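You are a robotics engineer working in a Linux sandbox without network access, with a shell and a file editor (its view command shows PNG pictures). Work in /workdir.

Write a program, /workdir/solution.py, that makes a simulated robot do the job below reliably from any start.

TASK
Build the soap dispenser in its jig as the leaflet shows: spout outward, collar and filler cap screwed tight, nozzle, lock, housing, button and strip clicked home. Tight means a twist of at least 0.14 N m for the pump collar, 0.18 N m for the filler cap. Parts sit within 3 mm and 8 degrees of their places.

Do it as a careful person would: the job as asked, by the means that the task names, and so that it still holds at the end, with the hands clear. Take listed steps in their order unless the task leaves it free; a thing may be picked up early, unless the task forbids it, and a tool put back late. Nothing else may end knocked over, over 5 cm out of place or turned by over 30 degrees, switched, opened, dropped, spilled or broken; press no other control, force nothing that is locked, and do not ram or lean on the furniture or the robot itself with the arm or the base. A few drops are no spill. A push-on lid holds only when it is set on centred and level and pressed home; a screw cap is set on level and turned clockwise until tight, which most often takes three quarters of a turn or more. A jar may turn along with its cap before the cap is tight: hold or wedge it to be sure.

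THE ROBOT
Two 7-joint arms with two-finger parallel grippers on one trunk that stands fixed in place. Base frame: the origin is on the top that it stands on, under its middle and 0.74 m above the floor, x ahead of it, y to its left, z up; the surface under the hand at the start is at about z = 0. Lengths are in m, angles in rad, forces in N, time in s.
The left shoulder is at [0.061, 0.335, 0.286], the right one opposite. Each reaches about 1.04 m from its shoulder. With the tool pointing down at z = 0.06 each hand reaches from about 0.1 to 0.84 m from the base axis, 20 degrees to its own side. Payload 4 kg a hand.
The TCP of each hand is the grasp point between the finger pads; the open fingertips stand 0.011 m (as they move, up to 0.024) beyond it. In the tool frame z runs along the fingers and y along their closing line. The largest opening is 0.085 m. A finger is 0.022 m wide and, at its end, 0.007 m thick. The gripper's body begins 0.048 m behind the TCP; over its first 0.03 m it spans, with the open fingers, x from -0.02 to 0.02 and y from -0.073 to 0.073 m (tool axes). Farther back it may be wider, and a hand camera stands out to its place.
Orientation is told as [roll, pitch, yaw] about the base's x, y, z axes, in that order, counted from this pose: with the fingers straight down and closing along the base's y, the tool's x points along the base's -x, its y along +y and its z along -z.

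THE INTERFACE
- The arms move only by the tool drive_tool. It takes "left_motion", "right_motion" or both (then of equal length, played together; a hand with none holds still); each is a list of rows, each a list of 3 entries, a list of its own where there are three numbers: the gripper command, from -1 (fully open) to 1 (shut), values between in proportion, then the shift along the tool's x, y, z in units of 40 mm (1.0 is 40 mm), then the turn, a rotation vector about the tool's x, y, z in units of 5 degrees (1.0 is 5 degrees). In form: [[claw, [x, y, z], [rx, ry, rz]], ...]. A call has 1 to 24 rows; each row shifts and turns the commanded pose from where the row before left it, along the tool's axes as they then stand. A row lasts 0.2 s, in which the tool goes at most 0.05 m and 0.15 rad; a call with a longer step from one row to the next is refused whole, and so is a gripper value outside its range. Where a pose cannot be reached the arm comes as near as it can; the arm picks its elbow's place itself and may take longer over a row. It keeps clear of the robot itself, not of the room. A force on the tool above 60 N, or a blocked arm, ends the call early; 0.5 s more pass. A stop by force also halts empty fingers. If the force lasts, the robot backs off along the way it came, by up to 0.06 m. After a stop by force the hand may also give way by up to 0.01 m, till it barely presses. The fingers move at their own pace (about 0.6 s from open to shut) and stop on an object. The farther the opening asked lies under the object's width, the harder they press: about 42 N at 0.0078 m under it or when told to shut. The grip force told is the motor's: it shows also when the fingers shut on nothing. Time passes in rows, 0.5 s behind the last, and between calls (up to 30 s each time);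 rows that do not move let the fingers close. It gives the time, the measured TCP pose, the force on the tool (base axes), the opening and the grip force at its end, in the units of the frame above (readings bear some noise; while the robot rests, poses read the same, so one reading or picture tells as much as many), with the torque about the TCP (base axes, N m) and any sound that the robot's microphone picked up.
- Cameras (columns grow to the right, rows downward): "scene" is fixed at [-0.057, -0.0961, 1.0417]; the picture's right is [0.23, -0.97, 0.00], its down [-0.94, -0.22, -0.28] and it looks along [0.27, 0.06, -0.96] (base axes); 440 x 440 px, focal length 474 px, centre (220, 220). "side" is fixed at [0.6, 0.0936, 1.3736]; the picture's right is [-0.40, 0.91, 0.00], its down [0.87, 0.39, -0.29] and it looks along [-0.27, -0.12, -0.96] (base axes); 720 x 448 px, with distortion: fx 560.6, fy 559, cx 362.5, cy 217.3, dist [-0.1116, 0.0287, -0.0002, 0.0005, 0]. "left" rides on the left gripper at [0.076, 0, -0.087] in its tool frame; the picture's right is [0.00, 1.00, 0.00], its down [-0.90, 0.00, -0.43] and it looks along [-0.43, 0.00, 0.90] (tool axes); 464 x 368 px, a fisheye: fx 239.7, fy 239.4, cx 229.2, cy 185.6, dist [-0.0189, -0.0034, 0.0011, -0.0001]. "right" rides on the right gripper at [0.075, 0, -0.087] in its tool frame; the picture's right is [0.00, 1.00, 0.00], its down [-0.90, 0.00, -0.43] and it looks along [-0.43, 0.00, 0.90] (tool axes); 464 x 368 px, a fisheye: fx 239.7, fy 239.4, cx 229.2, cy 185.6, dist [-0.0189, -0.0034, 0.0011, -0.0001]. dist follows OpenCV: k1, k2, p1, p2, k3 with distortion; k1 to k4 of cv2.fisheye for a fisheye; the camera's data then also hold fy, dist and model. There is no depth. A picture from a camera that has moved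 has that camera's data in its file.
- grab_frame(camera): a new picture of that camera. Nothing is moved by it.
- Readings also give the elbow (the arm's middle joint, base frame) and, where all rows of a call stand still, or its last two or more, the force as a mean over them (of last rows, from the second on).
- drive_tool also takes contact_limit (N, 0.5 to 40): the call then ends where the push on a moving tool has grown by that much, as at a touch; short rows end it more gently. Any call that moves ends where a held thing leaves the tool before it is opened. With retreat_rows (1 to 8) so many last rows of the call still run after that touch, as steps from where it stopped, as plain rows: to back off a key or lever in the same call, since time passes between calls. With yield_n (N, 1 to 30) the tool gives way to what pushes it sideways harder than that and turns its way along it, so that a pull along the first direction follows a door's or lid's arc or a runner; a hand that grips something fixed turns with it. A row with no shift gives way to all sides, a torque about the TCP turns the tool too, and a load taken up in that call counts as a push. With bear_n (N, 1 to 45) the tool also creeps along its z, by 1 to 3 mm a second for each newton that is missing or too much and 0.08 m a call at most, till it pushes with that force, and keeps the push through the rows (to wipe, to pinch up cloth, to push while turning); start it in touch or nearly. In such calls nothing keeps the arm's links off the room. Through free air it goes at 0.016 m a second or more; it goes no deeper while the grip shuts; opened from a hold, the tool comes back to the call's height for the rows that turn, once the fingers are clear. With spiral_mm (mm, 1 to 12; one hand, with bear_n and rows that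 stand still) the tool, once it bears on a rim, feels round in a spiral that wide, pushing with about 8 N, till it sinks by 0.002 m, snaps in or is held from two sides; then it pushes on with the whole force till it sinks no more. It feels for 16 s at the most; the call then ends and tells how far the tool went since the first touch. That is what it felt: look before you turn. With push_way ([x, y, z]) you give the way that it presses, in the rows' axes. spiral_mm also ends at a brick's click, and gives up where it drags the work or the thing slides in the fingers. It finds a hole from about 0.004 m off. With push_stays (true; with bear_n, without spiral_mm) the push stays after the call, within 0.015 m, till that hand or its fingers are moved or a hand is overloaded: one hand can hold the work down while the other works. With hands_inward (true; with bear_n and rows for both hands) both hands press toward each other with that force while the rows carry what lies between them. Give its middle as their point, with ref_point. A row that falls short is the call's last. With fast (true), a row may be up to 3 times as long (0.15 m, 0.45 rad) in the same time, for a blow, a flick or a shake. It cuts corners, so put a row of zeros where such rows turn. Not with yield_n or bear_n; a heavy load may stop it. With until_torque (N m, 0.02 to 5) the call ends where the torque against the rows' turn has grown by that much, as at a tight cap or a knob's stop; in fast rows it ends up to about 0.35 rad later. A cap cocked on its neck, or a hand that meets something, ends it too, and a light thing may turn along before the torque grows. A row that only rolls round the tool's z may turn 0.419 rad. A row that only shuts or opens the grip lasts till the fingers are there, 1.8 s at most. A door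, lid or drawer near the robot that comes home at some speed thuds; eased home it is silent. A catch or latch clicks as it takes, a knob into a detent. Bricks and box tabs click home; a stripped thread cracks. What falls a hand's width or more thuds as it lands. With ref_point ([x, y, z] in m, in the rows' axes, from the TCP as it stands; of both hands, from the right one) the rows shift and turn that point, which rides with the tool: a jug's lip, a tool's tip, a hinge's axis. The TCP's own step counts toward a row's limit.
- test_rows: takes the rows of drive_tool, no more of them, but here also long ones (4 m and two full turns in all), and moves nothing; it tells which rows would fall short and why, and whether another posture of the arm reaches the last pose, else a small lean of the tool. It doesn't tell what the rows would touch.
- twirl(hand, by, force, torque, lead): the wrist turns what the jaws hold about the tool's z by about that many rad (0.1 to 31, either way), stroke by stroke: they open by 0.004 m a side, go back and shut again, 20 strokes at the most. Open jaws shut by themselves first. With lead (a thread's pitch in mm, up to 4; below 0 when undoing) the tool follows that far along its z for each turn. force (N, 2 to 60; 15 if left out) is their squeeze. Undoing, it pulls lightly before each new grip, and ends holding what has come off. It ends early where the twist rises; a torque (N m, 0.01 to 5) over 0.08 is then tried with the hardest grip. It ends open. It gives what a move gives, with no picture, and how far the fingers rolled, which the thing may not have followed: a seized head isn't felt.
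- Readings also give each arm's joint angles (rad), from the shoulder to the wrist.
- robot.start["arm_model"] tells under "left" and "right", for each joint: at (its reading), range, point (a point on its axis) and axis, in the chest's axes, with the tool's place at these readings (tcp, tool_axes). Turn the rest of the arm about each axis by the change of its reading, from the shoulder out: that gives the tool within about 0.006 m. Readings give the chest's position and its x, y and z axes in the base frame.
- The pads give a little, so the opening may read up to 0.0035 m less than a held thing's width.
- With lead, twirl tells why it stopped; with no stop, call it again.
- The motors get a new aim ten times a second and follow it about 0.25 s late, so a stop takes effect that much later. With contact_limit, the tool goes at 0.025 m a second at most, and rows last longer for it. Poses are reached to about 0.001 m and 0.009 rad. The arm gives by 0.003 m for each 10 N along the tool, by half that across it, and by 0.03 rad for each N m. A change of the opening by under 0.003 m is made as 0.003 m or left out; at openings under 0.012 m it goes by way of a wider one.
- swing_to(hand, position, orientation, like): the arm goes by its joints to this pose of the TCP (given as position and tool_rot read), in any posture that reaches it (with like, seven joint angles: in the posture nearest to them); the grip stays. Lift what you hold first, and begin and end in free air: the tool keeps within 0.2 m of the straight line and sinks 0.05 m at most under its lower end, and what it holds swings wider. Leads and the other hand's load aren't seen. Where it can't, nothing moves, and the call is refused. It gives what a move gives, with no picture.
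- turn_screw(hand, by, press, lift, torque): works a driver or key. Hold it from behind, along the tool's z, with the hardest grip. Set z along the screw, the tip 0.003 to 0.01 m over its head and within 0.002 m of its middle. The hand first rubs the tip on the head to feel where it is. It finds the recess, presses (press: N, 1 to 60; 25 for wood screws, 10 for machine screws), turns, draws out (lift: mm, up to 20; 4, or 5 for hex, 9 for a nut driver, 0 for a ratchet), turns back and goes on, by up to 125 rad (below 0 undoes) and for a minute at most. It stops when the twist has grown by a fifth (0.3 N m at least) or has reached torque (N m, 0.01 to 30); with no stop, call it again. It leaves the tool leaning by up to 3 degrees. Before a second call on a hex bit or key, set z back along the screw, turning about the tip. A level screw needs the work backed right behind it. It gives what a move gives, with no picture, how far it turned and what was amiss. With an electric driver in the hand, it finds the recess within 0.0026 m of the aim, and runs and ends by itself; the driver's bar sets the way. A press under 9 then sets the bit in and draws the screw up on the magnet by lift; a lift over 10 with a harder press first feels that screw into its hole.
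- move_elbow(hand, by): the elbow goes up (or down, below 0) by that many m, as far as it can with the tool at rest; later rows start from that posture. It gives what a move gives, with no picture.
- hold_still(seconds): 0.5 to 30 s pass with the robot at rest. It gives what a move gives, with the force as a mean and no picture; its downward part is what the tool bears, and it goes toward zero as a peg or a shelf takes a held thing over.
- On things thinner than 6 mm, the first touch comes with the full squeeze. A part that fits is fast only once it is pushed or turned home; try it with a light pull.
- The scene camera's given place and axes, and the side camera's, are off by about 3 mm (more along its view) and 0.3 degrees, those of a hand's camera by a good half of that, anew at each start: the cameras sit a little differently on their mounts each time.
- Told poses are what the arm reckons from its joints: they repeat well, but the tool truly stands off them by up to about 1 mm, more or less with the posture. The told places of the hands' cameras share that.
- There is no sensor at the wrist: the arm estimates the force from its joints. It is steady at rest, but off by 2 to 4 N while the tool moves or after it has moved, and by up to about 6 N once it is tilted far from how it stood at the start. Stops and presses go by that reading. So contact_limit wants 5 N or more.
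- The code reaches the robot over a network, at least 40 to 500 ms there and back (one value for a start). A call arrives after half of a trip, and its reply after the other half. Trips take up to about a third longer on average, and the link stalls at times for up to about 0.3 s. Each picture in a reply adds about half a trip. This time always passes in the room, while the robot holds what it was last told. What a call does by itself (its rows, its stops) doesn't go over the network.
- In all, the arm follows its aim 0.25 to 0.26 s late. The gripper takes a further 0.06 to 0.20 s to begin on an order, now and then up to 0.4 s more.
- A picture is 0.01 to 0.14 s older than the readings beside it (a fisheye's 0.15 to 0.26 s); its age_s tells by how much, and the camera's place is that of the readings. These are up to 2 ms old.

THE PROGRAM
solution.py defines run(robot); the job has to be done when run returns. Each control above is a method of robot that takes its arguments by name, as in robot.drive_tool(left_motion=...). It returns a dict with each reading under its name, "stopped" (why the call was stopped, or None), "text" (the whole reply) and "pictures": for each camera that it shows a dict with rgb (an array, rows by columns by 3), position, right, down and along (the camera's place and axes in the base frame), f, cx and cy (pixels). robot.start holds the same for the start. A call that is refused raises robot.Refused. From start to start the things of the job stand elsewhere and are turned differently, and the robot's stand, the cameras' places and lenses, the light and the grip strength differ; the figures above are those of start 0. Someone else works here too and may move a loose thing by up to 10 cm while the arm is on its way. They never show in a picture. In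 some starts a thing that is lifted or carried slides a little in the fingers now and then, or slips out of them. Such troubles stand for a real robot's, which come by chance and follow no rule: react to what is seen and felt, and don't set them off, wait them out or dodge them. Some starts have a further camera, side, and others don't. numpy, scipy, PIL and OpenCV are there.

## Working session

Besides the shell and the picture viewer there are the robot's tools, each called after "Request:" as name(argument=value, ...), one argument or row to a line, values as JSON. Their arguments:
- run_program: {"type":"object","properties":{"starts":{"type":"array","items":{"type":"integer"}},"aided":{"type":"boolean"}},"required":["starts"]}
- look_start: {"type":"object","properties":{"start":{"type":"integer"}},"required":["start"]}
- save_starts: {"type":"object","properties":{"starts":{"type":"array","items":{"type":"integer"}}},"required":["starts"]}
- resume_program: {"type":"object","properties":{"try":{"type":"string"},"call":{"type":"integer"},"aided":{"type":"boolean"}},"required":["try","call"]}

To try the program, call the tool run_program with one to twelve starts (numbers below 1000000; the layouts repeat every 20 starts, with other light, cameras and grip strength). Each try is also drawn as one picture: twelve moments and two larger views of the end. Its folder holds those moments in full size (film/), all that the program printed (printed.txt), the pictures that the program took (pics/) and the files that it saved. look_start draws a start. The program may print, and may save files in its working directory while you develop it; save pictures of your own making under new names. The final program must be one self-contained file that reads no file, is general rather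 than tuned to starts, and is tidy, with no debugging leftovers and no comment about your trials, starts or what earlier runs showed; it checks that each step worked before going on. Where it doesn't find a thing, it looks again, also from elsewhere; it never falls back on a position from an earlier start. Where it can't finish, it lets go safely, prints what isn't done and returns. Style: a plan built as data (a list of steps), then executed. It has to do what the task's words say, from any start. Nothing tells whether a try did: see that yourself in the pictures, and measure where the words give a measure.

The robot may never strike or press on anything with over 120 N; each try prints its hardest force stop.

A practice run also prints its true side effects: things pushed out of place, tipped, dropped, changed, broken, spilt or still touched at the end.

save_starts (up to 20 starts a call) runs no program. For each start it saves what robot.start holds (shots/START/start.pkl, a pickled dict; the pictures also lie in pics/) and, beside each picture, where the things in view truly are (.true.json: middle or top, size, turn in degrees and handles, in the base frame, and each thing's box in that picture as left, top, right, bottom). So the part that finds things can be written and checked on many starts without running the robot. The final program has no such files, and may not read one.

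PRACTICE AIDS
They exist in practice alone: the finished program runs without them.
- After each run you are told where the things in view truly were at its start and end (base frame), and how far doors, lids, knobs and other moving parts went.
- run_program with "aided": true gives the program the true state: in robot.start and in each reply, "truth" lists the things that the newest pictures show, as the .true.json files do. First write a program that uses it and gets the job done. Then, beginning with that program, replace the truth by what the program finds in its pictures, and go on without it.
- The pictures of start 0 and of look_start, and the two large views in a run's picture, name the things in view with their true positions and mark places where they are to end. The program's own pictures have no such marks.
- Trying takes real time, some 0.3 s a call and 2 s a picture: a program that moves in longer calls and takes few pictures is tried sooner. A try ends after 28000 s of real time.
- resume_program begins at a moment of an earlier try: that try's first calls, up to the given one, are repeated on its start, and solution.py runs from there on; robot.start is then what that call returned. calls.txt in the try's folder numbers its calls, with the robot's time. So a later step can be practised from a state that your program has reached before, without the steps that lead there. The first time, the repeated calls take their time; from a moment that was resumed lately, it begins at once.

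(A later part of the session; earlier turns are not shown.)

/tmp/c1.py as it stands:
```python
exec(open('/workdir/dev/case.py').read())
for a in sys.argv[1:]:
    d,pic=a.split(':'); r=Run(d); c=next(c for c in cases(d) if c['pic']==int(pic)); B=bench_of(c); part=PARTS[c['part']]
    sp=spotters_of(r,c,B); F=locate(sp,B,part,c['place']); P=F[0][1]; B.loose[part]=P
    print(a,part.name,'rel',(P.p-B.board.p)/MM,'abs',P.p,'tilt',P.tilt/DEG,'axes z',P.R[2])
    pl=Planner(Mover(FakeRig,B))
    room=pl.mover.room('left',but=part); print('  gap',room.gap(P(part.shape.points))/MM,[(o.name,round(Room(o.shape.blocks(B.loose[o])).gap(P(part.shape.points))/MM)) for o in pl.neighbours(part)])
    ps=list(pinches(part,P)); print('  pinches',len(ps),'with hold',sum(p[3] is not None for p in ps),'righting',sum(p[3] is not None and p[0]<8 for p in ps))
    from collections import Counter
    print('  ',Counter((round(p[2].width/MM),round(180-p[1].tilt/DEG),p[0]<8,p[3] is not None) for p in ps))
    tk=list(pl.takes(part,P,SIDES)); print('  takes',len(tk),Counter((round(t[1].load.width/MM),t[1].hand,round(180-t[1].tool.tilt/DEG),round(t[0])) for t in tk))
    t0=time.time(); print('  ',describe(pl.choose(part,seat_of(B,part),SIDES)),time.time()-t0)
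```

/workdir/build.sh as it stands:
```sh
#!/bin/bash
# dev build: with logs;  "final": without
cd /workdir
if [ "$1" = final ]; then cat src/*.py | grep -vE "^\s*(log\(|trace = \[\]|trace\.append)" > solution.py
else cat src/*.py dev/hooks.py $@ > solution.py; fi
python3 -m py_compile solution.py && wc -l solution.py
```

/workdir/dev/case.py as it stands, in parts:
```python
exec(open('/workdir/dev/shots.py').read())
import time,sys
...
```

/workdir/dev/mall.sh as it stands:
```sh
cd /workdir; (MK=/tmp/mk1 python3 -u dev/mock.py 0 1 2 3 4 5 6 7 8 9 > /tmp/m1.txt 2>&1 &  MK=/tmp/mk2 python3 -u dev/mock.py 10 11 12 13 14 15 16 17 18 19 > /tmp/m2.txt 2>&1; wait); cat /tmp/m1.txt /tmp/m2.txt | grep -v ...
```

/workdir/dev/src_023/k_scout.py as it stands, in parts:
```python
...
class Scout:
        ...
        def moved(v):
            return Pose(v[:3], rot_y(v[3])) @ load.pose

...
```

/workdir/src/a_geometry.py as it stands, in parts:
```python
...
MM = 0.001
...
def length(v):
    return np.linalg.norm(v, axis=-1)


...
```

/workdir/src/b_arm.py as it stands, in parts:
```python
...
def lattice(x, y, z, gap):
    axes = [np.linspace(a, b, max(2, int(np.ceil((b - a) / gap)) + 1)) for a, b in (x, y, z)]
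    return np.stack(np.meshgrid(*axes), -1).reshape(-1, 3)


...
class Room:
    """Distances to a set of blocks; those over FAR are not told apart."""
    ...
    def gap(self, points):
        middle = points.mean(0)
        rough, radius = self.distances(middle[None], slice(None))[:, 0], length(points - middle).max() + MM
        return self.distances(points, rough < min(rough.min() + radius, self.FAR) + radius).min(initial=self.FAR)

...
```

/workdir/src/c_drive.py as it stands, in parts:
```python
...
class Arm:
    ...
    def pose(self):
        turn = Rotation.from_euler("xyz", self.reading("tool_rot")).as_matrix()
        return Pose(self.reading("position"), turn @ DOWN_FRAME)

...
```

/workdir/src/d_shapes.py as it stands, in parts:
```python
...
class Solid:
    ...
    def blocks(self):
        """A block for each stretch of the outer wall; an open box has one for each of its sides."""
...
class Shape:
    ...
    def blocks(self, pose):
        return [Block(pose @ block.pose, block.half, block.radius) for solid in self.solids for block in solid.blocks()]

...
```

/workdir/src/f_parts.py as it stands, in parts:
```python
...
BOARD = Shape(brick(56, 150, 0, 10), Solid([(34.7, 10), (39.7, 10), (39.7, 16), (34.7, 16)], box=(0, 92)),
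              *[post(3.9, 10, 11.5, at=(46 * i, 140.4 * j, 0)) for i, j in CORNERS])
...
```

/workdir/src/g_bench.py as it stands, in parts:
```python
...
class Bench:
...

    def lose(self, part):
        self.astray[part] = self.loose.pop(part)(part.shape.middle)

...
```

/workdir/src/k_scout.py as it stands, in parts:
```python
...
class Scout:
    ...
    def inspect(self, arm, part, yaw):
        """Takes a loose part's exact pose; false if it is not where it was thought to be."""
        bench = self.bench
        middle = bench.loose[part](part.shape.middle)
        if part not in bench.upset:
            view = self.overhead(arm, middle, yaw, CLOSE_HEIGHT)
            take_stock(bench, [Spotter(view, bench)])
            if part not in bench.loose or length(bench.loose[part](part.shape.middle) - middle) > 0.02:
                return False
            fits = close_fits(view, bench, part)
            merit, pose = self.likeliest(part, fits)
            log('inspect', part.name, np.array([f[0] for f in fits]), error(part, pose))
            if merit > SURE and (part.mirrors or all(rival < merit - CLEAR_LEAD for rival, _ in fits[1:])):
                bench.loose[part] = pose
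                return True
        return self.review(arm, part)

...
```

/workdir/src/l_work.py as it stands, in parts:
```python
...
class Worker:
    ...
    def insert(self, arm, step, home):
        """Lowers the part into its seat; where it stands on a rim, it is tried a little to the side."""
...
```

```bash
cd /workdir; export OMP_NUM_THREADS=1 OPENBLAS_NUM_THREADS=1; python3 /tmp/c1.py 029_start213:29 029_start213:39 029_start213:44 029_start213:84 2>&1 | cut -c1-420; cat src/h_find.py | sed -n 100,374p
```

```text
029_start213:29 lock barrel rel [-62.15 -45.98   7.9 ] abs [0.35 0.03 0.01] tilt 85.65524136310708 axes z [0.   1.   0.08]
  gap -1.522894022243655 []
  pinches 171 with hold 171 righting 33
   Counter({(20, 10, np.False_, True): 12, (20, 20, np.False_, True): 12, (32, 10, np.False_, True): 12, (32, 20, np.False_, True): 12, (16, 10, np.False_, True): 12, (16, 20, np.False_, True): 12, (20, 35, np.False_, True): 8, (20, 45, np.False_, True): 8, (32, 35, np.False_, True): 8, (16, 35, np.False_, True): 8, (20, 0, np.False_, True): 6, (32, 0, np.False_, True): 6, (16, 0, np.False_, True): 6, (20, 10, np.Tru
  takes 0 Counter()
   None 1.2318830490112305
029_start213:39 lock barrel rel [-62.29 -46.     7.9 ] abs [0.35 0.03 0.01] tilt 85.65524135492818 axes z [0.   1.   0.08]
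  gap -1.384624782853401 []
  pinches 171 with hold 171 righting 33
   Counter({(20, 10, np.False_, True): 12, (20, 20, np.False_, True): 12, (32, 10, np.False_, True): 12, (32, 20, np.False_, True): 12, (16, 10, np.False_, True): 12, (16, 20, np.False_, True): 12, (20, 35, np.False_, True): 8, (20, 45, np.False_, True): 8, (32, 35, np.False_, True): 8, (16, 35, np.False_, True): 8, (20, 0, np.False_, True): 6, (32, 0, np.False_, True): 6, (16, 0, np.False_, True): 6, (20, 10, np.Tru
  takes 8 Counter({(32, 'left', 0, 20): 2, (32, 'right', 0, 20): 2, (32, 'left', 10, 20): 2, (32, 'right', 10, 20): 2})
   lock barrel left land tilt 86 lean 10 w 32.0 2.3002219200134277
029_start213:44 lock barrel rel [-62.06 -46.07   7.9 ] abs [0.35 0.03 0.01] tilt 85.65524136159328 axes z [0.   1.   0.08]
  gap -1.6110814815774797 []
  pinches 171 with hold 171 righting 33
   Counter({(20, 10, np.False_, True): 12, (20, 20, np.False_, True): 12, (32, 10, np.False_, True): 12, (32, 20, np.False_, True): 12, (16, 10, np.False_, True): 12, (16, 20, np.False_, True): 12, (20, 35, np.False_, True): 8, (20, 45, np.False_, True): 8, (32, 35, np.False_, True): 8, (16, 35, np.False_, True): 8, (20, 0, np.False_, True): 6, (32, 0, np.False_, True): 6, (16, 0, np.False_, True): 6, (20, 10, np.Tru
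  takes 0 Counter()
   None 1.2833220958709717
029_start213:84 lock barrel rel [-62.32 -46.18   7.9 ] abs [0.35 0.03 0.01] tilt 85.6552413568672 axes z [0.   1.   0.08]
  gap -1.364569391763687 []
  pinches 171 with hold 171 righting 33
   Counter({(20, 10, np.False_, True): 12, (20, 20, np.False_, True): 12, (32, 10, np.False_, True): 12, (32, 20, np.False_, True): 12, (16, 10, np.False_, True): 12, (16, 20, np.False_, True): 12, (20, 35, np.False_, True): 8, (20, 45, np.False_, True): 8, (32, 35, np.False_, True): 8, (16, 35, np.False_, True): 8, (20, 0, np.False_, True): 6, (32, 0, np.False_, True): 6, (16, 0, np.False_, True): 6, (20, 10, np.Tru
  takes 8 Counter({(32, 'left', 0, 19): 2, (32, 'right', 0, 19): 2, (32, 'left', 10, 19): 2, (32, 'right', 10, 19): 2})
   lock barrel left land tilt 86 lean 10 w 32.0 2.2785911560058594
def window(picture, corner, shape):
    """A patch of a picture, with zeros where it juts out."""
    shift = np.float32([[1, 0, -corner[0]], [0, 1, -corner[1]]])
    return cv2.warpAffine(picture, shift, tuple(shape[1::-1]), flags=cv2.INTER_NEAREST)


def colour_miss(part, tones):
    """How far the better half of some pixels lies from a part's colour."""
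    hue = np.percentile(length(tones[:, :2] - part.tone[:2]), 40) / (0.07 + 0.3 * length(part.tone[:2]))
    return 0.1 * hue ** 2 + min(0.2, (0.15 if part.mirrors else 0.5) * (np.median(tones[:, 2]) - part.tone[2]) ** 2)


def colour_fits(part, tones):
    return np.percentile(length(tones[:, :2] - part.tone[:2]), 10) < 0.1 + 0.3 * length(part.tone[:2])


class Spotter:
    """Looks for parts in one view, in the pixels that nothing known accounts for.

    On the jig a part shows only against an earlier view from the same place.
    """

    def __init__(self, view, bench, before=None):
        self.view, self.bench = view, bench
        x, y, _ = np.moveaxis(bench.board.inv()(view.mat_points()), -1, 0)
        red, blue = view.tone[..., 0], view.tone[..., 1]
        line = (y < OWN_SIDE[0] + 0.04) & (blue < -0.08) & (red > 0) & (red < -0.95 * blue)
        self.marks = view.marks * (view.open & (x < 0.375) & (y < OWN_SIDE[1]))
        self.strike(line.astype(np.uint8))
        fixed = self.strike(view.cover(bench.fixtures()))
        if before:
            self.marks[fixed] = (view.changes(before) * view.open)[fixed]

    def strike(self, mask):
        struck = cv2.dilate(mask, np.ones((3, 3), np.uint8)) > 0
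        self.marks[struck & (self.marks > 0)] = 0
        return struck

    def strike_parts(self, placed):
        self.strike(self.view.cover([(part.shape, pose) for part, pose in placed]))

    def filling(self, part, pose):
        """The marked less the unmarked area within a part's outline."""
        mask, corner = self.view.patch(part.outline(pose), part.shape.breaks, pose, 0)
        return window(self.marks, corner, mask.shape)[mask > 0].sum() * self.view.pixel_size(pose.p) ** 2

    def match(self, part, pose, reach):
        """How well a part's outline fits within so many pixels of a pose, where, and how much of it is in sight."""
        view, middle = self.view, pose(part.shape.middle)
        way = view.pose.p - middle
        if length(way[:2]) > 1.2 * way[2] or not view.sees(middle):
            return 0.0, pose, 0.0
        mask, corner = view.patch(part.outline(pose), part.shape.breaks, pose, BORDER)
        rim = cv2.dilate(mask, cv2.getStructuringElement(cv2.MORPH_ELLIPSE, (7, 7))) - mask
        kernel = np.float32(mask / mask.sum() - rim / rim.sum()) / 2
        field = window(self.marks, corner - reach, np.add(mask.shape, 2 * reach))
        _, merit, _, at = cv2.minMaxLoc(cv2.matchTemplate(field, kernel, cv2.TM_CCORR))
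        shift = np.array(at) - reach
        marks = window(self.marks, corner + shift, mask.shape)
        shown = (mask > 0) & (marks > 0)
        if shown.any():
            merit -= colour_miss(part, window(view.tone, corner + shift, mask.shape)[shown])
        there = view.ground(view.project(middle) + shift, middle[2])
        return merit, pose.moved(there - middle), (marks[mask + rim > 0] != 0).mean()

    def patches(self, slant):
        """The marked patches on our side of the line, as middle pixel, extent in pixels, area and tones."""
        view = self.view
        solid = cv2.morphologyEx(np.uint8(self.marks > 0), cv2.MORPH_OPEN, np.ones((2, 2), np.uint8))
        count, labels, stats, centres = cv2.connectedComponentsWithStats(solid)
        for k in range(1, count):
            spot = view.ground(centres[k], 0.012)
            area, way = stats[k, cv2.CC_STAT_AREA] * view.pixel_size(spot) ** 2, view.pose.p - spot
            if area > 7e-5 and length(way[:2]) < slant * way[2] and self.bench.owns(spot):
                yield centres[k], stats[k, 2:4].max(), area, view.tone[labels == k]

    def guesses(self, parts, slant):
        """For each patch, the best pose of each part that it could be."""
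        for (pixel, extent, area, tones), part in product(self.patches(slant), parts):
            size = np.sort(part.shape.size)
            if area > 0.3 * size[0] * size[1] and colour_fits(part, tones):
                reach = 2 + int(max(0, extent - size[2] / self.view.pixel_size(self.view.ground(pixel, 0.012))) / 2)
                for rest in part.rests:
                    yield part, self.best_turn(part, rest, pixel, min(reach, 30))

    def best_turn(self, part, rest, pixel, reach):
        spot = self.view.ground(pixel, rest(part.shape.middle)[2]) * [1, 1, 0]

        def tried(yaw):
            return *self.match(part, Pose(spot, rot_z(yaw)) @ rest, reach), yaw

        ways = part.ways if rest is part.rests[0] else 1
        if ways == 0:
            return tried(0.0)[1]
        best = max(map(tried, np.arange(0, 360 / ways, 15) * DEG), key=first)
        return max([best] + [tried(best[3] + turn * DEG) for turn in (-5, 5)], key=first)[1]


def verdict(spotters, part, pose):
    """How well the views that show the place bear out a part there; NaN if none shows it."""
    merits, _, shares = zip(*[spotter.match(part, pose, 2) for spotter in spotters])
    weights = [(share > 0.6) * share ** 4 / s.view.pixel_size(pose.p) ** 2 for share, s in zip(shares, spotters)]
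    return np.average(merits / np.maximum(shares, 0.6), weights=weights) if any(weights) else np.nan


def share_out(guesses):
    """At most one place for each part and one part for each place, with the highest merit in all."""
    places, best = [], {}
    for merit, part, pose in sorted(guesses, key=lambda guess: -guess[0]):
        middle = pose(part.shape.middle) * [1, 1, 0]
        near = [k for k, (spot, radius) in enumerate(places) if length(spot - middle) < radius]
        if not near:
            places.append((middle, 0.006 + np.median(part.shape.size) / 2))
        best.setdefault((KIT.index(part), near[0] if near else len(places) - 1), (merit, pose))
    merits = np.zeros((len(KIT), len(places)))
    for pair, (merit, _) in best.items():
        merits[pair] = merit
    return [(KIT[pair[0]], best[pair][1]) for pair in zip(*linear_sum_assignment(-merits)) if pair in best]


def take_stock(bench, spotters):
    """Forgets the parts that the views show to be gone, and looks for those whose places are not known."""
    for part, pose in list(bench.loose.items()):
        if verdict(spotters, part, pose) < GONE:
            bench.lose(part)
    known, least = list(bench.loose.items()), MATCH if len(spotters) > 2 else LONE_MATCH
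    for slant in (0.6, 1.2):
        for spotter in spotters:
            spotter.strike_parts(known)
        guesses = [(verdict(spotters, part, pose) * 0.6 ** bench.doubts(part, pose(part.shape.middle)), part, pose)
                   for spotter in spotters for part, pose in spotter.guesses(bench.missing(), slant)
                   if bench.owns(pose.p)]
        known = share_out([guess for guess in guesses if guess[0] > least])
        bench.loose.update(known)
    for spotter in spotters:
        spotter.strike_parts(known)


def leftovers(bench, spotters, part):
    """The places of patches that nothing accounts for and that could be a part, the likeliest first."""
    size, found, places = np.sort(part.shape.size), [], []
    for spotter in spotters:
        for pixel, _, area, tones in spotter.patches(1.0):
            place = spotter.view.ground(pixel, 0.015)
            if area > 0.2 * size[0] * size[1] and colour_fits(part, tones):
                miss = colour_miss(part, tones) + 0.1 * abs(np.log(area / size[1] / size[2]))
                found.append((miss + 0.3 * bench.doubts(part, place), place))
    for _, place in sorted(found, key=first):
        if all(length(place - other) > 0.04 for other in places):
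            places.append(place)
    return places


def close_fits(view, bench, part):
    """A loose part's exact pose from a close view, for each of its rests and ends, with the merits, best first."""
    others, spotter = bench.things(but=part), Spotter(view, bench)
    pixel = view.project(bench.loose[part](part.shape.middle))
    found = []
    for rest in part.rests:
        lying = rest is not part.rests[0]
        rough = spotter.best_turn(part, rest, pixel, 9)
        leeway = play(3, 3, yaw=(lying or part.ways > 0) * min(20, 0.006 / length(part.shape.size[:2]) / DEG))
        for turn in (0.0, np.pi) if lying or part.ways == 1 else (0.0,):
            middle = Pose(rough(part.shape.middle))
            shown = Pose(R=rot_z(turn)) @ middle.inv() @ rough
            there, fit = settle([view], middle, [(part.shape, shown)], leeway, leeway, others)
            merit, pose, share = spotter.match(part, there @ shown, 1)
            if part.mirrors and lying:
                merit, pose, share = max((spotter.match(part, there.changed(play(yaw=nudge)) @ shown, 4)
                                          for nudge in range(-12, 13, 2)), key=first)
                flanks = view.lookup(spotter.marks, view.project(pose(FLANGE_FLANKS))).mean()
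                found.append((1.6 * merit / max(share, 0.6) + 0.3 * flanks, pose))
            else:
                found.append((fit.support + merit / max(share, 0.6), there @ shown))
    return sorted(found, key=lambda trial: -trial[0])


# ---------------------------------------------------------------- a part that may lie any way up

def headings(part, level):
    """The yaws at which a part looks different, when its axis is upright or is not."""
    return np.arange(0, 360 / (part.ways or 360) if level else 360, 20) * DEG


def climb(merit, middle, moves):
    """The best pose that steps of these sizes, and then smaller ones, lead to."""
    best = merit(middle)
    for scale in (1, 0.5, 0.25):
        for _ in range(4):
            last = middle
            for move in np.diag(moves * scale)[moves > 0]:
                for trial in (middle.changed(move), middle.changed(-move)):
                    if (value := merit(trial)) > best:
                        best, middle = value, trial
                        break
            if middle is last:
                break
    return best, middle


class Locator:
    """Finds a part's pose in views from several sides, by its outline and then by its edges.

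    A part lies on the mat on a stable side, or it is propped by something else; it neither floats nor sinks in.
    """

    def __init__(self, spotters, bench, part):
        self.spotters, self.part, self.others = spotters, part, bench.things(but=part)
        self.props, self.room = Room(bench.blocks(but=part)), Room(bench.blocks(but=part) + [MAT])
        self.skin, self.centred = part.shape.edges(UP + MM, 0.006)[0], Pose(-part.shape.middle)

    def misfit(self, pose, room):
        return max(0.0, abs(room.gap(pose(self.skin))) - 0.0015)

    def outline_merit(self, pose):
        return (np.mean([spotter.filling(self.part, pose) for spotter in self.spotters])
                - 0.3 * self.misfit(pose, self.room) * np.median(self.part.shape.size))

    def lowered(self, middle):
        for _ in range(5):
            middle = middle.raised(-self.room.gap((middle @ self.centred)(self.skin)))
        return middle

    def by_edges(self, frame, lie, spreads):
        for _ in range(2):
            frame, fit = settle([spotter.view for spotter in self.spotters], frame, [(self.part.shape, lie)],
                                play(), spreads, self.others)
        return fit, frame @ lie

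    def flat(self, spot):
        """For each stable side, the fits with the ends either way round."""
        for rest in self.part.sides:
            def merit(frame):
                return self.outline_merit(frame @ rest)

            yaws = headings(self.part, np.sin(rest.tilt) < 0.1)
            _, best = max((climb(merit, Pose(spot * [1, 1, 0], rot_z(yaw)), play(4, 4)) for yaw in yaws), key=first)
            for turn in (0, 180) if yaws[-1] > np.pi else (0,):
                _, frame = climb(merit, best.changed(play(yaw=turn)), play(3, 3, yaw=10))
                yield 0.0, *self.by_edges(frame, rest, play(3, 3, yaw=8))

    def propped(self, spot):
        """Fits at any tilt, with the doubt that they raise."""
        def merit(middle):
            return self.outline_merit(middle @ self.centred)

        part, turning, found = self.part, float(self.part.ways > 0), []
        above, spins = spot + UP * part.shape.size.max() / 2, np.arange(0, 360 / (part.ways or 360), 45) * DEG
        trials = [max((self.lowered(Pose(above, rot_z(yaw) @ rot_x(tilt * DEG) @ rot_z(spin)))
                       for yaw in headings(part, tilt % 180 == 0)), key=merit)
                  for tilt in range(0, 181, 30) for spin in (spins if tilt % 180 else [0.0])]
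        for _, middle in sorted((climb(merit, trial, play(4, 4, 4, 12, 12, 12 * turning))
                                 for trial in sorted(trials, key=merit)[-14:]), key=first, reverse=True)[:8]:
            for flip in (play(), play(roll=180), play(pitch=180), play(yaw=180))[:4 if turning else 2]:
                pose = middle.changed(flip) @ self.centred
                if self.misfit(pose, self.props) < 0.004 and all(
                        pose.angle_to(other) > 8 * DEG or length(pose.p - other.p) > 0.003 for other in found):
                    fit, pose = self.by_edges(middle.changed(flip), self.centred, play(3, 3, 3, 8, 8, 8 * turning))
                    found.append(pose)
                    yield 0.08 + 40 * max(0.0, self.misfit(pose, self.props) - self.misfit(pose, self.room)), fit, pose

    def fits(self, place):
        """The poses that the part may have near a place, with their merits, best first."""
        size = self.part.shape.size
        spots = place * [1, 1, 0] + lattice((-0.03, 0.03), (-0.03, 0.03), (0.006, 0.1), 0.004)
        votes = sum(s.view.lookup(cv2.blur(s.marks, (int(np.median(size) / s.view.pixel_size(place)),) * 2),
                                  s.view.project(spots)) for s in self.spotters)
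        spot = spots[np.argmax(votes - 10 * length(spots - place))]
        found = list(self.flat(spot))
        if self.props.gap(np.array([spot, spot * [1, 1, 0]])) < 0.7 * size.max() + 0.005:
            found += self.propped(spot)
        count = np.mean([fit.count for _, fit, _ in found]) + 1
        return sorted(((0.25 + (fit.support - 0.25) * fit.count / count - 40 * self.misfit(pose, self.room) - doubt
                        + np.nan_to_num(verdict(self.spotters, self.part, pose)), self.part.tidied(pose))
                       for doubt, fit, pose in found), key=first, reverse=True)
```

```bash
cd /workdir; export OMP_NUM_THREADS=1 OPENBLAS_NUM_THREADS=1; grep -n "loose\[[a-z.]*\] =\|loose.update" src/*.py; python3 - <<'E'
import sys; sys.path.insert(0,'/workdir/dev'); from ed import *
sub('g_bench','''    def lose(self, part):''','''    def note(self, part, pose):
        """Records where a part was seen; one on the mat is moved out of whatever it seems to stick in."""
        room, points = Room(self.blocks(but=part)), pose(part.shape.points)
        shifts = lattice((-0.005, 0.005), (-0.005, 0.005), (0, 0), MM)[::2] * (points[:, 2].min() < 0.003)
        shift = max(shifts, key=lambda shift: min(0.0, room.gap(points + shift)) - 0.5 * length(shift))
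        self.loose[part] = pose.moved(shift)

    def lose(self, part):''')
sub('h_find','''        bench.loose.update(known)
''','''        for part, pose in known:
            bench.note(part, pose)
''')
s=open('/workdir/src/k_scout.py').read(); assert s.count('bench.loose[part] = pose')==2
open('/workdir/src/k_scout.py','w').write(s.replace('bench.loose[part] = pose','bench.note(part, pose)'))
E
sed -i 's/B.loose\[part\]=P$/B.note(part,P); print(B.loose[part].p-P.p); P=B.loose[part]/' /tmp/c1.py; python3 /tmp/c1.py 029_start213:29 029_start213:34 029_start213:44 029_start213:74 2>&1 | grep -v "^   Counter" | cut -c1-320; python3 -c "
exec(open('/workdir/dev/case.py').read())
print(lattice((-0.005, 0.005), (-0.005, 0.005), (0, 0), MM)[::2].shape, np.abs(lattice((-0.005, 0.005), (-0.005, 0.005), (0, 0), MM)[::2]).sum(1).min())"
```

```text
src/h_find.py:233:        bench.loose.update(known)
src/k_scout.py:142:                bench.loose[part] = pose
src/k_scout.py:172:        bench.loose[part] = pose
src/l_work.py:153:        self.bench.loose[part] = part.dropped(pose)
[-0.  0.  0.]
029_start213:29 lock barrel rel [-64.15 -45.98   7.9 ] abs [0.35 0.03 0.01] tilt 85.65524136310708 axes z [0.   1.   0.08]
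  gap 0.47709287489300367 []
  pinches 171 with hold 171 righting 33
  takes 16 Counter({(32, 'left', 0, 14): 2, (32, 'right', 0, 14): 2, (32, 'left', 10, 16): 2, (32, 'right', 10, 16): 2, (32, 'left', 10, 15): 2, (32, 'right', 10, 15): 2, (32, 'left', 20, 17): 2, (32, 'right', 20, 17): 2})
   lock barrel left land tilt 86 lean 0 w 32.0 2.2494328022003174
[-0.  0.  0.]
029_start213:34 lock barrel rel [-64.07 -46.11   7.9 ] abs [0.35 0.03 0.01] tilt 85.65524136306733 axes z [0.   1.   0.08]
  gap 0.3990425526494354 []
  pinches 171 with hold 171 righting 33
  takes 16 Counter({(32, 'left', 0, 14): 2, (32, 'right', 0, 14): 2, (32, 'left', 10, 16): 2, (32, 'right', 10, 16): 2, (32, 'left', 10, 15): 2, (32, 'right', 10, 15): 2, (32, 'left', 20, 17): 2, (32, 'right', 20, 17): 2})
   lock barrel left land tilt 86 lean 0 w 32.0 2.218806505203247
[-0.  0.  0.]
029_start213:44 lock barrel rel [-64.06 -46.07   7.9 ] abs [0.35 0.03 0.01] tilt 85.65524136159328 axes z [0.   1.   0.08]
  gap 0.3889054155591862 []
  pinches 171 with hold 171 righting 33
  takes 16 Counter({(32, 'left', 0, 14): 2, (32, 'right', 0, 14): 2, (32, 'left', 10, 16): 2, (32, 'right', 10, 16): 2, (32, 'left', 10, 15): 2, (32, 'right', 10, 15): 2, (32, 'left', 20, 17): 2, (32, 'right', 20, 17): 2})
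   lock barrel left land tilt 86 lean 0 w 32.0 2.277704954147339
[-0.  0.  0.]
029_start213:74 lock barrel rel [-63.56 -46.3    7.9 ] abs [0.35 0.03 0.01] tilt 85.65524137059433 axes z [0.   1.   0.08]
  gap -0.08247866172582385 []
  pinches 171 with hold 171 righting 33
  takes 12 Counter({(32, 'left', 0, 17): 2, (32, 'right', 0, 17): 2, (32, 'left', 10, 19): 2, (32, 'right', 10, 19): 2, (32, 'left', 10, 17): 2, (32, 'right', 10, 17): 2})
   lock barrel left land tilt 86 lean 0 w 32.0 2.1878013610839844
(121, 3) 0.0
```

```bash
cd /workdir; export OMP_NUM_THREADS=1 OPENBLAS_NUM_THREADS=1; python3 - <<'E'
import sys; sys.path.insert(0,'/workdir/dev'); from ed import *
sub('g_bench','''one on the mat is moved out of whatever it seems to stick in."""
        room, points = Room(self.blocks(but=part)), pose(part.shape.points)''','''one on the mat that seems to stick in the jig is moved out of it."""
        room, points = Room(BOARD.blocks(self.board)), pose(part.shape.points)''')
E
python3 /tmp/c1.py 029_start213:29 | tail -n 2 | cut -c1-200; cd runs; for d in 028_* 029_*; do echo $d $(grep -E "inspect|examine" $d/log.txt | python3 -c "
import sys,re
o=[]
for l in sys.stdin:
    v=[float(x) for x in re.findall(r'\[([^\]]*)\]',l)[-1].split()]
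    w=l.split()
    if v[0]<1.12: o.append('%s:%s %.2f/%.2f'%(w[1][0],w[3],v[0],v[1] if len(v)>1 else 0))
print('; '.join(o[:9]))"); done
```

```text
  takes 16 Counter({(32, 'left', 0, 14): 2, (32, 'right', 0, 14): 2, (32, 'left', 10, 16): 2, (32, 'right', 10, 16): 2, (32, 'left', 10, 15): 2, (32, 'right', 10, 15): 2, (32, 'left', 20, 17): 2, (32,
   lock barrel left land tilt 86 lean 0 w 32.0 2.213310956954956
028_start200
028_start201 i:seal 0.79/0.00; i:barrel 1.06/0.91; i:barrel 1.06/0.95; i:piston 0.98/0.00; i:collar 1.11/0.00
028_start202 i:body 1.05/0.00
028_start203 i:piston 1.02/0.00; i:housing 1.11/0.00; i:sieve 1.06/0.00
028_start204 e:seal 1.00/1.00; e:seal 1.04/1.04; i:barrel 1.04/0.86; i:barrel 1.10/0.87
028_start205
028_start206
028_start207 i:housing 1.10/0.00
028_start208 i:piston 0.93/0.00; i:housing 1.01/0.00
028_start209
028_start210 e:seal 0.18/0.18; e:seal 0.10/0.10; e:seal 0.90/0.53
028_start211 i:nozzle 1.02/0.94; i:piston 1.11/0.00
029_start212 i:seal 1.00/0.00; i:button 1.07/0.00
029_start213 e:barrel 1.09/0.99; e:barrel 1.11/1.05; e:barrel 1.11/0.88; e:barrel 1.10/1.04; e:barrel 1.11/1.05; i:sieve 1.03/0.00
029_start214
029_start215 i:seal 1.11/0.00; i:nozzle 1.09/0.87
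029_start216 e:barrel 1.09/0.96; e:barrel 1.08/0.68; e:barrel 1.11/1.06; e:barrel 1.10/0.64; i:collar 1.05/0.00; i:button 1.09/0.00
029_start217 i:spring 1.11/0.00
029_start218
029_start219 i:barrel 1.10/0.98; i:housing 1.10/0.00; i:button 1.10/0.00
029_start225
029_start226 i:barrel 0.96/0.92
029_start228 i:housing 0.90/0.00
029_start245 i:housing 1.06/0.00; i:tank 1.09/0.94
```

```bash
cd /workdir/runs; for d in 028_* 029_*; do echo $d $(grep -E "in place" $d/log.txt | awk '{printf "%s:%.2f/%s ", substr($5,1,4),$6,$7}'); done; for d in 028_* 029_*; do echo $d $(grep -E "   twirl" $d/log.txt | awk '{printf "%s:%s_%s ", $3,$5,$6}'); done | cut -c1-200
```

```text
028_start200 seal:1.00/225 barr:0.65/175 nozz:0.77/187 body:0.98/471 valv:0.00/0 spri:0.85/88 pist:1.00/228 coll:0.70/241 hous:0.85/415 butt:0.99/514 tank:0.96/989 stri:0.49/709 siev:1.00/282 cap:0.87/255
028_start201 seal:1.00/227 barr:0.64/174 nozz:0.59/191 body:1.00/479 valv:0.00/0 spri:0.85/89 pist:1.00/220 coll:0.69/240 hous:0.81/415 butt:0.96/519 tank:0.97/998 stri:0.62/716 siev:1.00/287 cap:1.00/257
028_start202 seal:1.00/226 barr:0.62/176 nozz:0.93/187 body:1.00/476 valv:0.00/0 spri:0.82/88 pist:1.00/213 coll:0.70/240 hous:0.91/415 butt:0.96/512 tank:0.89/988 stri:0.56/709 siev:0.88/287 cap:0.95/256
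028_start203 seal:1.00/228 barr:0.78/175 nozz:0.89/187 body:0.99/479 valv:0.00/0 spri:0.89/89 pist:1.00/218 coll:0.63/241 hous:0.86/415 butt:0.98/518 tank:0.99/996 stri:0.65/712 siev:1.00/287 cap:1.00/256
028_start204 seal:1.00/227 barr:0.63/178 nozz:0.88/191 body:0.98/478 valv:0.00/0 spri:0.94/90 pist:1.00/166 coll:0.61/241 hous:0.95/415 butt:0.97/520 tank:0.93/1000 stri:0.59/719 siev:0.84/287 cap:1.00/259
028_start205 seal:1.00/227 barr:0.65/175 nozz:0.84/190 body:1.00/479 valv:0.00/0 spri:0.97/89 pist:1.00/170
028_start206 seal:1.00/225 barr:0.76/174 nozz:0.74/187 body:1.00/470 valv:0.00/0 spri:0.82/87 pist:1.00/227 coll:0.73/237 hous:0.91/411 butt:0.97/508 tank:1.00/984 stri:0.68/702 siev:1.00/281 cap:0.95/253
028_start207 seal:1.00/223 barr:0.62/176 nozz:0.80/187 body:1.00/470 valv:0.00/0 spri:0.93/87 pist:1.00/225 coll:0.66/240 hous:0.82/411 butt:1.00/507 tank:0.88/979 stri:0.63/703 siev:1.00/280 cap:1.00/252
028_start208 seal:1.00/227 barr:0.72/177 nozz:0.60/190 body:0.96/474 valv:0.00/0 spri:0.81/89 pist:1.00/218 coll:0.83/240 hous:0.86/415 butt:0.94/515 tank:0.93/996 stri:0.75/713 siev:1.00/287 cap:0.97/256
028_start209 seal:1.00/227 barr:0.56/174 nozz:0.79/191 body:0.99/478 valv:0.00/0 spri:0.88/90 pist:1.00/226 coll:0.67/242 hous:0.95/415 butt:0.96/517 tank:0.97/998 stri:0.58/719 siev:0.90/286 cap:0.98/258
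028_start210 seal:1.00/225 barr:0.68/176 nozz:0.81/187 body:0.99/472 valv:0.00/0 spri:0.95/87 pist:1.00/220 coll:0.66/240 hous:0.95/415 butt:1.00/510 tank:0.82/986 stri:0.36/707 siev:1.00/283 cap:0.93/255
028_start211 seal:1.00/224 barr:0.71/176 nozz:0.89/187 body:1.00/471 valv:0.00/0 spri:0.84/91 pist:1.00/245 coll:0.79/239 hous:0.93/411 butt:1.00/506 tank:0.98/978 stri:0.74/698 siev:0.98/280 cap:1.00/250
029_start212 seal:1.00/229 barr:0.56/176 nozz:0.94/193 body:0.98/484 valv:0.00/0 spri:0.91/90 pist:1.00/163 coll:0.72/246 hous:0.84/425 butt:1.00/523 tank:0.97/1011 stri:0.70/725 siev:0.99/289 cap:1.00/262
029_start213 seal:1.00/227 barr:0.52/174 nozz:0.79/190 body:0.99/479 valv:0.00/0 spri:0.65/88 pist:1.00/216 coll:0.59/242 hous:0.90/415 butt:0.98/517 tank:0.92/996 stri:0.48/713 siev:1.00/287 cap:0.82/256
029_start214 seal:1.00/222 barr:0.70/175 nozz:0.90/185 body:1.00/472 valv:0.00/0 spri:0.85/91 pist:1.00/245 coll:0.60/235 hous:0.92/405 butt:0.94/503 tank:0.94/972 stri:0.38/694 siev:1.00/280 cap:0.92/249
029_start215 seal:1.00/226 barr:0.77/175 nozz:0.78/187 body:1.00/478 valv:0.00/0 spri:0.89/89 pist:1.00/224 coll:0.66/241 hous:0.89/415 butt:0.97/516 tank:0.92/993 stri:0.59/711 siev:1.00/286 cap:0.84/255
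029_start216 seal:1.00/228 barr:0.60/176 nozz:0.64/190 body:0.92/479 valv:0.00/0 spri:0.82/90 pist:1.00/217 coll:0.81/242 hous:0.78/415 butt:1.00/518 tank:0.98/998 stri:0.58/715 siev:1.00/287 cap:1.00/256
029_start217 seal:1.00/230 barr:0.53/175 nozz:0.84/193 body:0.99/483 valv:0.00/0 spri:0.94/90 pist:1.00/170 coll:0.74/245 hous:0.94/425 butt:0.98/523 tank:0.92/1005 stri:0.47/723 siev:1.00/290 cap:0.95/260
029_start218 seal:1.00/229 barr:0.57/176 nozz:0.85/192 body:0.99/482 valv:0.00/0 spri:0.91/90 pist:1.00/228 coll:0.62/244 hous:0.94/425 butt:0.97/523 tank:0.77/1003 stri:0.43/723 siev:1.00/288 cap:1.00/261
029_start219 seal:1.00/223 barr:0.73/175 nozz:0.91/186 body:0.95/471 valv:0.00/0 spri:0.90/87 pist:1.00/226 coll:0.73/238 hous:0.91/411 butt:0.90/506 tank:0.92/979 stri:0.58/705 siev:0.89/283 cap:0.92/254
029_start225 seal:1.00/227 barr:0.51/176 nozz:0.73/191 body:0.99/483 valv:0.00/0 spri:0.91/89 pist:1.00/228 coll:0.64/241 hous:0.93/415 butt:0.98/516 tank:0.93/998 stri:0.43/716 siev:0.96/286 cap:0.98/257
029_start226 seal:1.00/225 barr:0.66/176 nozz:0.87/187 body:1.00/469 valv:0.00/0 spri:0.85/87 pist:1.00/220 coll:0.68/238 hous:0.94/415 butt:0.96/509 tank:0.90/986 stri:0.52/707 siev:0.98/281 cap:1.00/255
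029_start228 seal:1.00/225 barr:0.68/176 nozz:0.87/187 body:0.99/469 valv:0.00/0 spri:0.76/87 pist:0.96/212 coll:0.74/239 hous:0.82/415 butt:0.92/510 tank:0.97/987 stri:0.97/705 siev:0.99/281 cap:0.95/254
029_start245 seal:1.00/225 barr:0.52/174 nozz:0.76/187 body:1.00/476 valv:0.00/0 spri:0.81/88 pist:1.00/224 coll:0.56/239 hous:0.88/415 butt:0.98/512 tank:0.99/987 stri:0.44/705 siev:0.88/281 cap:0.87/255
028_start200 16.93:[0.366_0. 2.443:twist_at 15.359:[_0.368 0.559:twist_at
028_start201 15.359:[0.416_0.05 3.368:twist_at 15.725:twist_at
028_start202 15.533:[0.367_0.051 3.368:twist_at 15.725:twist_at
028_start203 16.93:[_0.365 1.972:twist_at 15.359:[_0.367 0.559:twist_at
028_start204 15.184:[0.416_0.151 3.473:twist_at 15.359:[0.416_0.007 0.559:twist_at
028_start205
028_start206 16.581:[0.266_0.051 2.391:twist_at 15.708:twist_at
028_start207 15.359:[0.416_0.1 3.368:twist_at 15.359:[_0.417 0.541:twist_at
028_start208 16.755:[0.316_0.052 2.077:twist_at 15.725:twist_at
028_start209 15.708:[0.315_0.101 3.368:twist_at 15.708:[_0.317 0.192:twist_at
028_start210 15.359:[0.416_0.1 3.368:twist_at 15.359:[_0.418 0.559:twist_at
028_start211 16.755:[0.416_0.05 2.077:twist_at 15.708:twist_at
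029_start212 15.359:[0.366_0.201 3.473:twist_at 15.533:[0.367_0.057 0.367:twist_at
029_start213 15.184:[0.416_0.15 3.473:twist_at 15.813:twist_at
029_start214 15.184:[0.416_0.151 3.822:twist_at 15.83:twist_at
029_start215 15.359:[0.366_0.15 3.368:twist_at 15.813:twist_at
029_start216 15.359:[0.416_0.051 3.368:twist_at 15.725:twist_at
029_start217 16.581:[0.417_0.15 2.67:twist_at 15.935:twist_at
029_start218 16.755:[0.366_0.1 1.972:twist_at 15.533:[_0.367 0.384:twist_at
029_start219 16.755:[0.415_0.05 2.077:twist_at 15.184:[_0.415 0.716:twist_at
029_start225 15.882:[0.267_0.101 2.618:twist_at 15.882:[_0.268 0.035:twist_at
029_start226 16.755:[0.267_0.05 2.094:twist_at 15.708:twist_at
029_start228 16.93:[0.316_0.05 2.094:twist_at 15.708:twist_at
029_start245 15.882:[0.266_0.1 2.513:twist_at 15.219:twist_at
```

```bash
cd /workdir/runs; grep -h "> twirl" 029_start21[2-5]/log.txt | cut -c1-230; echo; cat 028_*/log.txt 029_*/log.txt | grep "   >" | sed -E 's/^[0-9/]+ +> //; s/[-0-9.]+/N/g' | cut -c1-150 | sort | uniq -c | sort -rn | head -n 30; for d in 028_* 029_*; do echo -n "$(grep -c CLICK $d/log.txt) "; done; echo;  cat 028_*/log.txt 029_*/log.txt | grep -oE "twist at [^|]*" | sort | uniq -c
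```

```text
472/66/912    > twirl fingers rolled: 15.359 | strokes: 6
473/66/949    > twirl fingers rolled: 3.473 | strokes: 4 | stopped: the twist at the wrist rose to the torque asked for
813/107/1585    > twirl fingers rolled: 15.533 | strokes: 6
814/107/1607    > twirl fingers rolled: 0.367 | strokes: 2 | stopped: the twist at the wrist rose to the torque asked for
827/130/1870    > twirl fingers rolled: 15.184 | strokes: 6
828/130/1906    > twirl fingers rolled: 3.473 | strokes: 4 | stopped: the twist at the wrist rose to the torque asked for
1128/167/2471    > twirl fingers rolled: 15.813 | strokes: 7 | stopped: the twist at the wrist rose to the torque asked for
470/66/966    > twirl fingers rolled: 15.184 | strokes: 6
471/66/1004    > twirl fingers rolled: 3.822 | strokes: 4 | stopped: the twist at the wrist rose to the torque asked for
777/103/1642    > twirl fingers rolled: 15.83 | strokes: 7 | stopped: the twist at the wrist rose to the torque asked for
502/67/1067    > twirl fingers rolled: 15.359 | strokes: 6
503/67/1103    > twirl fingers rolled: 3.368 | strokes: 4 | stopped: the twist at the wrist rose to the torque asked for
792/103/1723    > twirl fingers rolled: 15.813 | strokes: 7 | stopped: the twist at the wrist rose to the torque asked for

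    117 drive_tool heard: snap
     46 twirl fingers rolled: N | strokes: N | stopped: the twist at the wrist rose to the torque asked for
     33 twirl fingers rolled: N | strokes: N
      7 drive_tool stopped in row N (right hand): the held thing left the tool; the commanded pose is now the measured one
      7 drive_tool stopped in row N (left hand): the held thing left the tool; the commanded pose is now the measured one
      2 drive_tool heard: thud | stopped in row N (left hand): the held thing left the tool; the commanded pose is now the measured one
      1 swing_to stopped (left hand): the held thing left the tool; the commanded pose is now the measured one
      1 swing_to heard: thud
5 5 6 6 6 2 5 5 6 6 6 5 6 6 6 6 5 6 6 6 6 5 6 6 
     46 twist at the wrist rose to the torque asked for
      1 twist at the wrist rose to the torque asked for [ 0.264 -0.091  0.104] 0.0528 [ 1.24  0.37  0.49  2.25 -0.34  0.57 -1.28]
      1 twist at the wrist rose to the torque asked for [ 0.266 -0.093  0.101] 0.0528 [ 1.27  0.39  0.53  2.25 -0.36  0.58 -1.39]
      1 twist at the wrist rose to the torque asked for [ 0.267 -0.043  0.104] 0.0536 [ 0.47  0.75 -0.93  1.86  0.75  0.92  2.12]
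      1 twist at the wrist rose to the torque asked for [ 0.268 -0.044  0.105] 0.0535 [ 0.77  0.58 -0.41  1.87  0.32  0.75  0.47]
      1 twist at the wrist rose to the torque asked for [ 0.316 -0.044  0.105] 0.0532 [ 0.66  0.64 -0.44  1.75  0.32  0.84  0.62]
      1 twist at the wrist rose to the torque asked for [ 0.316 -0.092  0.106] 0.0532 [ 1.05  0.42  0.41  2.14 -0.3   0.63 -1.26]
      1 twist at the wrist rose to the torque asked for [ 0.316 -0.094  0.104] 0.0533 [ 1.11  0.43  0.47  2.13 -0.31  0.64 -1.26]
      1 twist at the wrist rose to the torque asked for [ 0.366 -0.001  0.074] 0.0487 [ 1.08  0.65  0.37  1.83 -0.3   0.72 -1.5 ]
      1 twist at the wrist rose to the torque asked for [ 0.366 -0.043  0.107] 0.0528 [ 0.61  0.68 -0.41  1.65  0.32  0.88  0.77]
      1 twist at the wrist rose to the torque asked for [ 0.366 -0.093  0.104] 0.0528 [ 0.93  0.49  0.37  2.01 -0.26  0.69 -1.21]
      1 twist at the wrist rose to the torque asked for [ 0.366 -0.142  0.104] 0.0527 [ 0.96  0.78 -0.05  1.36  0.04  1.   -0.23]
      1 twist at the wrist rose to the torque asked for [ 0.367 -0.143  0.106] 0.0536 [ 0.95  0.79 -0.06  1.34  0.04  1.01 -0.2 ]
      1 twist at the wrist rose to the torque asked for [ 0.415 -0.092  0.104] 0.0532 [ 0.84  0.55  0.36  1.88 -0.28  0.75 -1.16]
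      1 twist at the wrist rose to the torque asked for [ 0.415 -0.093  0.105] 0.0531 [ 0.84  0.77 -0.06  1.4   0.06  0.98 -0.12]
      1 twist at the wrist rose to the torque asked for [ 0.415 -0.093  0.105] 0.0532 [ 0.84  0.55  0.36  1.88 -0.27  0.75 -1.19]
      1 twist at the wrist rose to the torque asked for [ 0.415 -0.094  0.105] 0.0528 [ 0.84  0.55  0.36  1.88 -0.27  0.75 -1.15]
      1 twist at the wrist rose to the torque asked for [ 0.416 -0.043  0.105] 0.0532 [ 0.73  0.7  -0.11  1.55  0.06  0.89 -0.04]
      1 twist at the wrist rose to the torque asked for [ 0.416 -0.045  0.105] 0.0529 [ 0.76  0.7  -0.08  1.54  0.05  0.91 -0.08]
      1 twist at the wrist rose to the torque asked for [0.266 0.05  0.077] 0.0483 [ 1.33  0.62  0.37  1.88 -0.33  0.7  -1.73]
      1 twist at the wrist rose to the torque asked for [0.266 0.051 0.074] 0.0488 [ 1.28  0.61  0.3   1.89 -0.29  0.67 -1.53]
      1 twist at the wrist rose to the torque asked for [0.266 0.1   0.073] 0.0511 [ 0.13  0.68 -1.    2.25  0.93  0.72  2.04]
      1 twist at the wrist rose to the torque asked for [0.267 0.101 0.073] 0.0497 [ 0.13  0.68 -0.99  2.25  0.93  0.72  2.  ]
      1 twist at the wrist rose to the torque asked for [0.316 0.05  0.074] 0.0485 [ 1.21  0.66  0.35  1.8  -0.32  0.73 -1.43]
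      1 twist at the wrist rose to the torque asked for [0.316 0.101 0.074] 0.0504 [ 0.36  0.54 -0.5   2.15  0.48  0.56  0.76]
      1 twist at the wrist rose to the torque asked for [0.317 0.051 0.073] 0.0483 [ 1.16  0.66  0.29  1.79 -0.27  0.74 -1.46]
      1 twist at the wrist rose to the torque asked for [0.365 0.007 0.104] 0.0527 [ 1.07  0.6   0.35  1.78 -0.27  0.8  -1.38]
      1 twist at the wrist rose to the torque asked for [0.365 0.057 0.105] 0.052 [ 0.39  0.57 -0.47  1.89  0.35  0.77  0.77]
      1 twist at the wrist rose to the torque asked for [0.366 0.    0.074] 0.0488 [ 1.08  0.65  0.38  1.83 -0.34  0.72 -1.58]
      1 twist at the wrist rose to the torque asked for [0.366 0.1   0.073] 0.0488 [ 1.09  0.76  0.24  1.54 -0.24  0.86 -1.45]
      1 twist at the wrist rose to the torque asked for [0.366 0.151 0.074] 0.0488 [ 0.2   0.54 -0.43  2.13  0.42  0.55  0.76]
      1 twist at the wrist rose to the torque asked for [0.366 0.202 0.072] 0.0504 [ 0.02  0.53 -0.51  2.19  0.51  0.54  0.98]
      1 twist at the wrist rose to the torque asked for [0.367 0.05  0.074] 0.0488 [ 0.45  0.63 -0.4   1.92  0.37  0.68  0.67]
      1 twist at the wrist rose to the torque asked for [0.415 0.007 0.104] 0.0532 [ 1.01  0.66  0.38  1.67 -0.3   0.86 -1.44]
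      1 twist at the wrist rose to the torque asked for [0.415 0.007 0.105] 0.0524 [ 0.96  0.66  0.34  1.65 -0.27  0.88 -1.34]
      1 twist at the wrist rose to the torque asked for [0.415 0.007 0.105] 0.0532 [ 0.98  0.65  0.35  1.67 -0.27  0.86 -1.35]
      1 twist at the wrist rose to the torque asked for [0.415 0.007 0.105] 0.0536 [ 0.63  0.63 -0.16  1.69  0.11  0.82  0.08]
      1 twist at the wrist rose to the torque asked for [0.415 0.05  0.072] 0.0488 [ 0.96  0.75  0.25  1.57 -0.24  0.84 -1.32]
      1 twist at the wrist rose to the torque asked for [0.416 0.049 0.076] 0.05 [ 0.98  0.76  0.27  1.55 -0.23  0.87 -1.38]
      1 twist at the wrist rose to the torque asked for [0.416 0.05  0.074] 0.0496 [ 0.41  0.68 -0.38  1.8   0.35  0.73  0.72]
      1 twist at the wrist rose to the torque asked for [0.416 0.052 0.074] 0.0508 [ 0.41  0.68 -0.39  1.8   0.37  0.73  0.76]
      1 twist at the wrist rose to the torque asked for [0.416 0.101 0.073] 0.0492 [ 0.28  0.64 -0.41  1.9   0.39  0.68  0.81]
      1 twist at the wrist rose to the torque asked for [0.416 0.15  0.073] 0.05 [ 0.32  0.57 -0.19  1.98  0.18  0.61  0.25]
      1 twist at the wrist rose to the torque asked for [0.416 0.15  0.074] 0.0496 [ 1.07  0.91  0.28  1.23 -0.26  1.04 -1.73]
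      1 twist at the wrist rose to the torque asked for [0.416 0.151 0.072] 0.049 [ 0.15  0.61 -0.44  1.97  0.41  0.64  0.89]
      1 twist at the wrist rose to the torque asked for [0.417 0.101 0.074] 0.0508 [ 0.28  0.64 -0.41  1.9   0.37  0.68  0.81]
      1 twist at the wrist rose to the torque asked for [0.417 0.151 0.074] 0.05 [ 0.14  0.61 -0.45  1.97  0.42  0.66  0.95]
```

```bash
cd /workdir; export OMP_NUM_THREADS=1 OPENBLAS_NUM_THREADS=1; cat dev/inject.py; sed -i 's/^SEED *= *[0-9]*/SEED=77/' dev/inject.py; ./build.sh dev/inject.py; nohup bash dev/mall.sh > /tmp/mall.txt 2>&1 &
```

```text
# dev only: drops a carried part now and then
INJ = {'rng': None, 'p': 0.33, 'count': {}}
_proceed = Mover.proceed
def proceed(self, arm, goal):
    if INJ['rng'] is None:
        s = self.rig.robot.start
        INJ['rng'] = np.random.default_rng(int(abs(s["left_position"][0] * 1e6 + s["right_position"][1] * 1e7)) + SEED)
    rng = INJ['rng']
    if arm.load and not getattr(arm.load, 'judged', 0):
        arm.load.judged = 1
        name = arm.load.part.name
        if rng.random() < INJ['p'] and INJ['count'].get(name, 0) < 1:
            route = Traveller.of(arm).route(self.room(arm.hand), goal, swung=True)
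            if route:
                path = route.up + route.across[:max(2, min(14, int(len(route.across) * rng.uniform(0.1, 0.9))))]
                if len(path) > 2 and arm.in_reach(path):
                    INJ['count'][name] = 1
                    arm.go(*path[:-2], step=0.049)
                    rows = arm.rows(path[-2:-1], 0.03); arm.aim = path[-2]
                    arm.claw = float(1 - 2 * (arm.load.width + 0.005) / FULL_OPENING)
                    arm.drive(rows + arm.rows(path[-1:], 0.03), path[-1])
                    arm.jaws(0.0)
                    t = next((t for t in self.rig.readings.get('truth', []) if t['name'] == name), None)
                    log('INJECT', name, arm.aim.p, t and (np.round((t['centre'] - self.bench.board.p) * 1000), t['tilt']))
                    raise Slipped("INJECTED")
    return _proceed(self, arm, goal)
Mover.proceed = proceed
SEED = 7
2338 solution.py
```

```bash
cd /workdir; sed -i 's/^SEED = 7$/SEED = 77/' dev/inject.py; tail -n 1 dev/inject.py; ./build.sh dev/inject.py
```

```text
SEED=77
2338 solution.py
```

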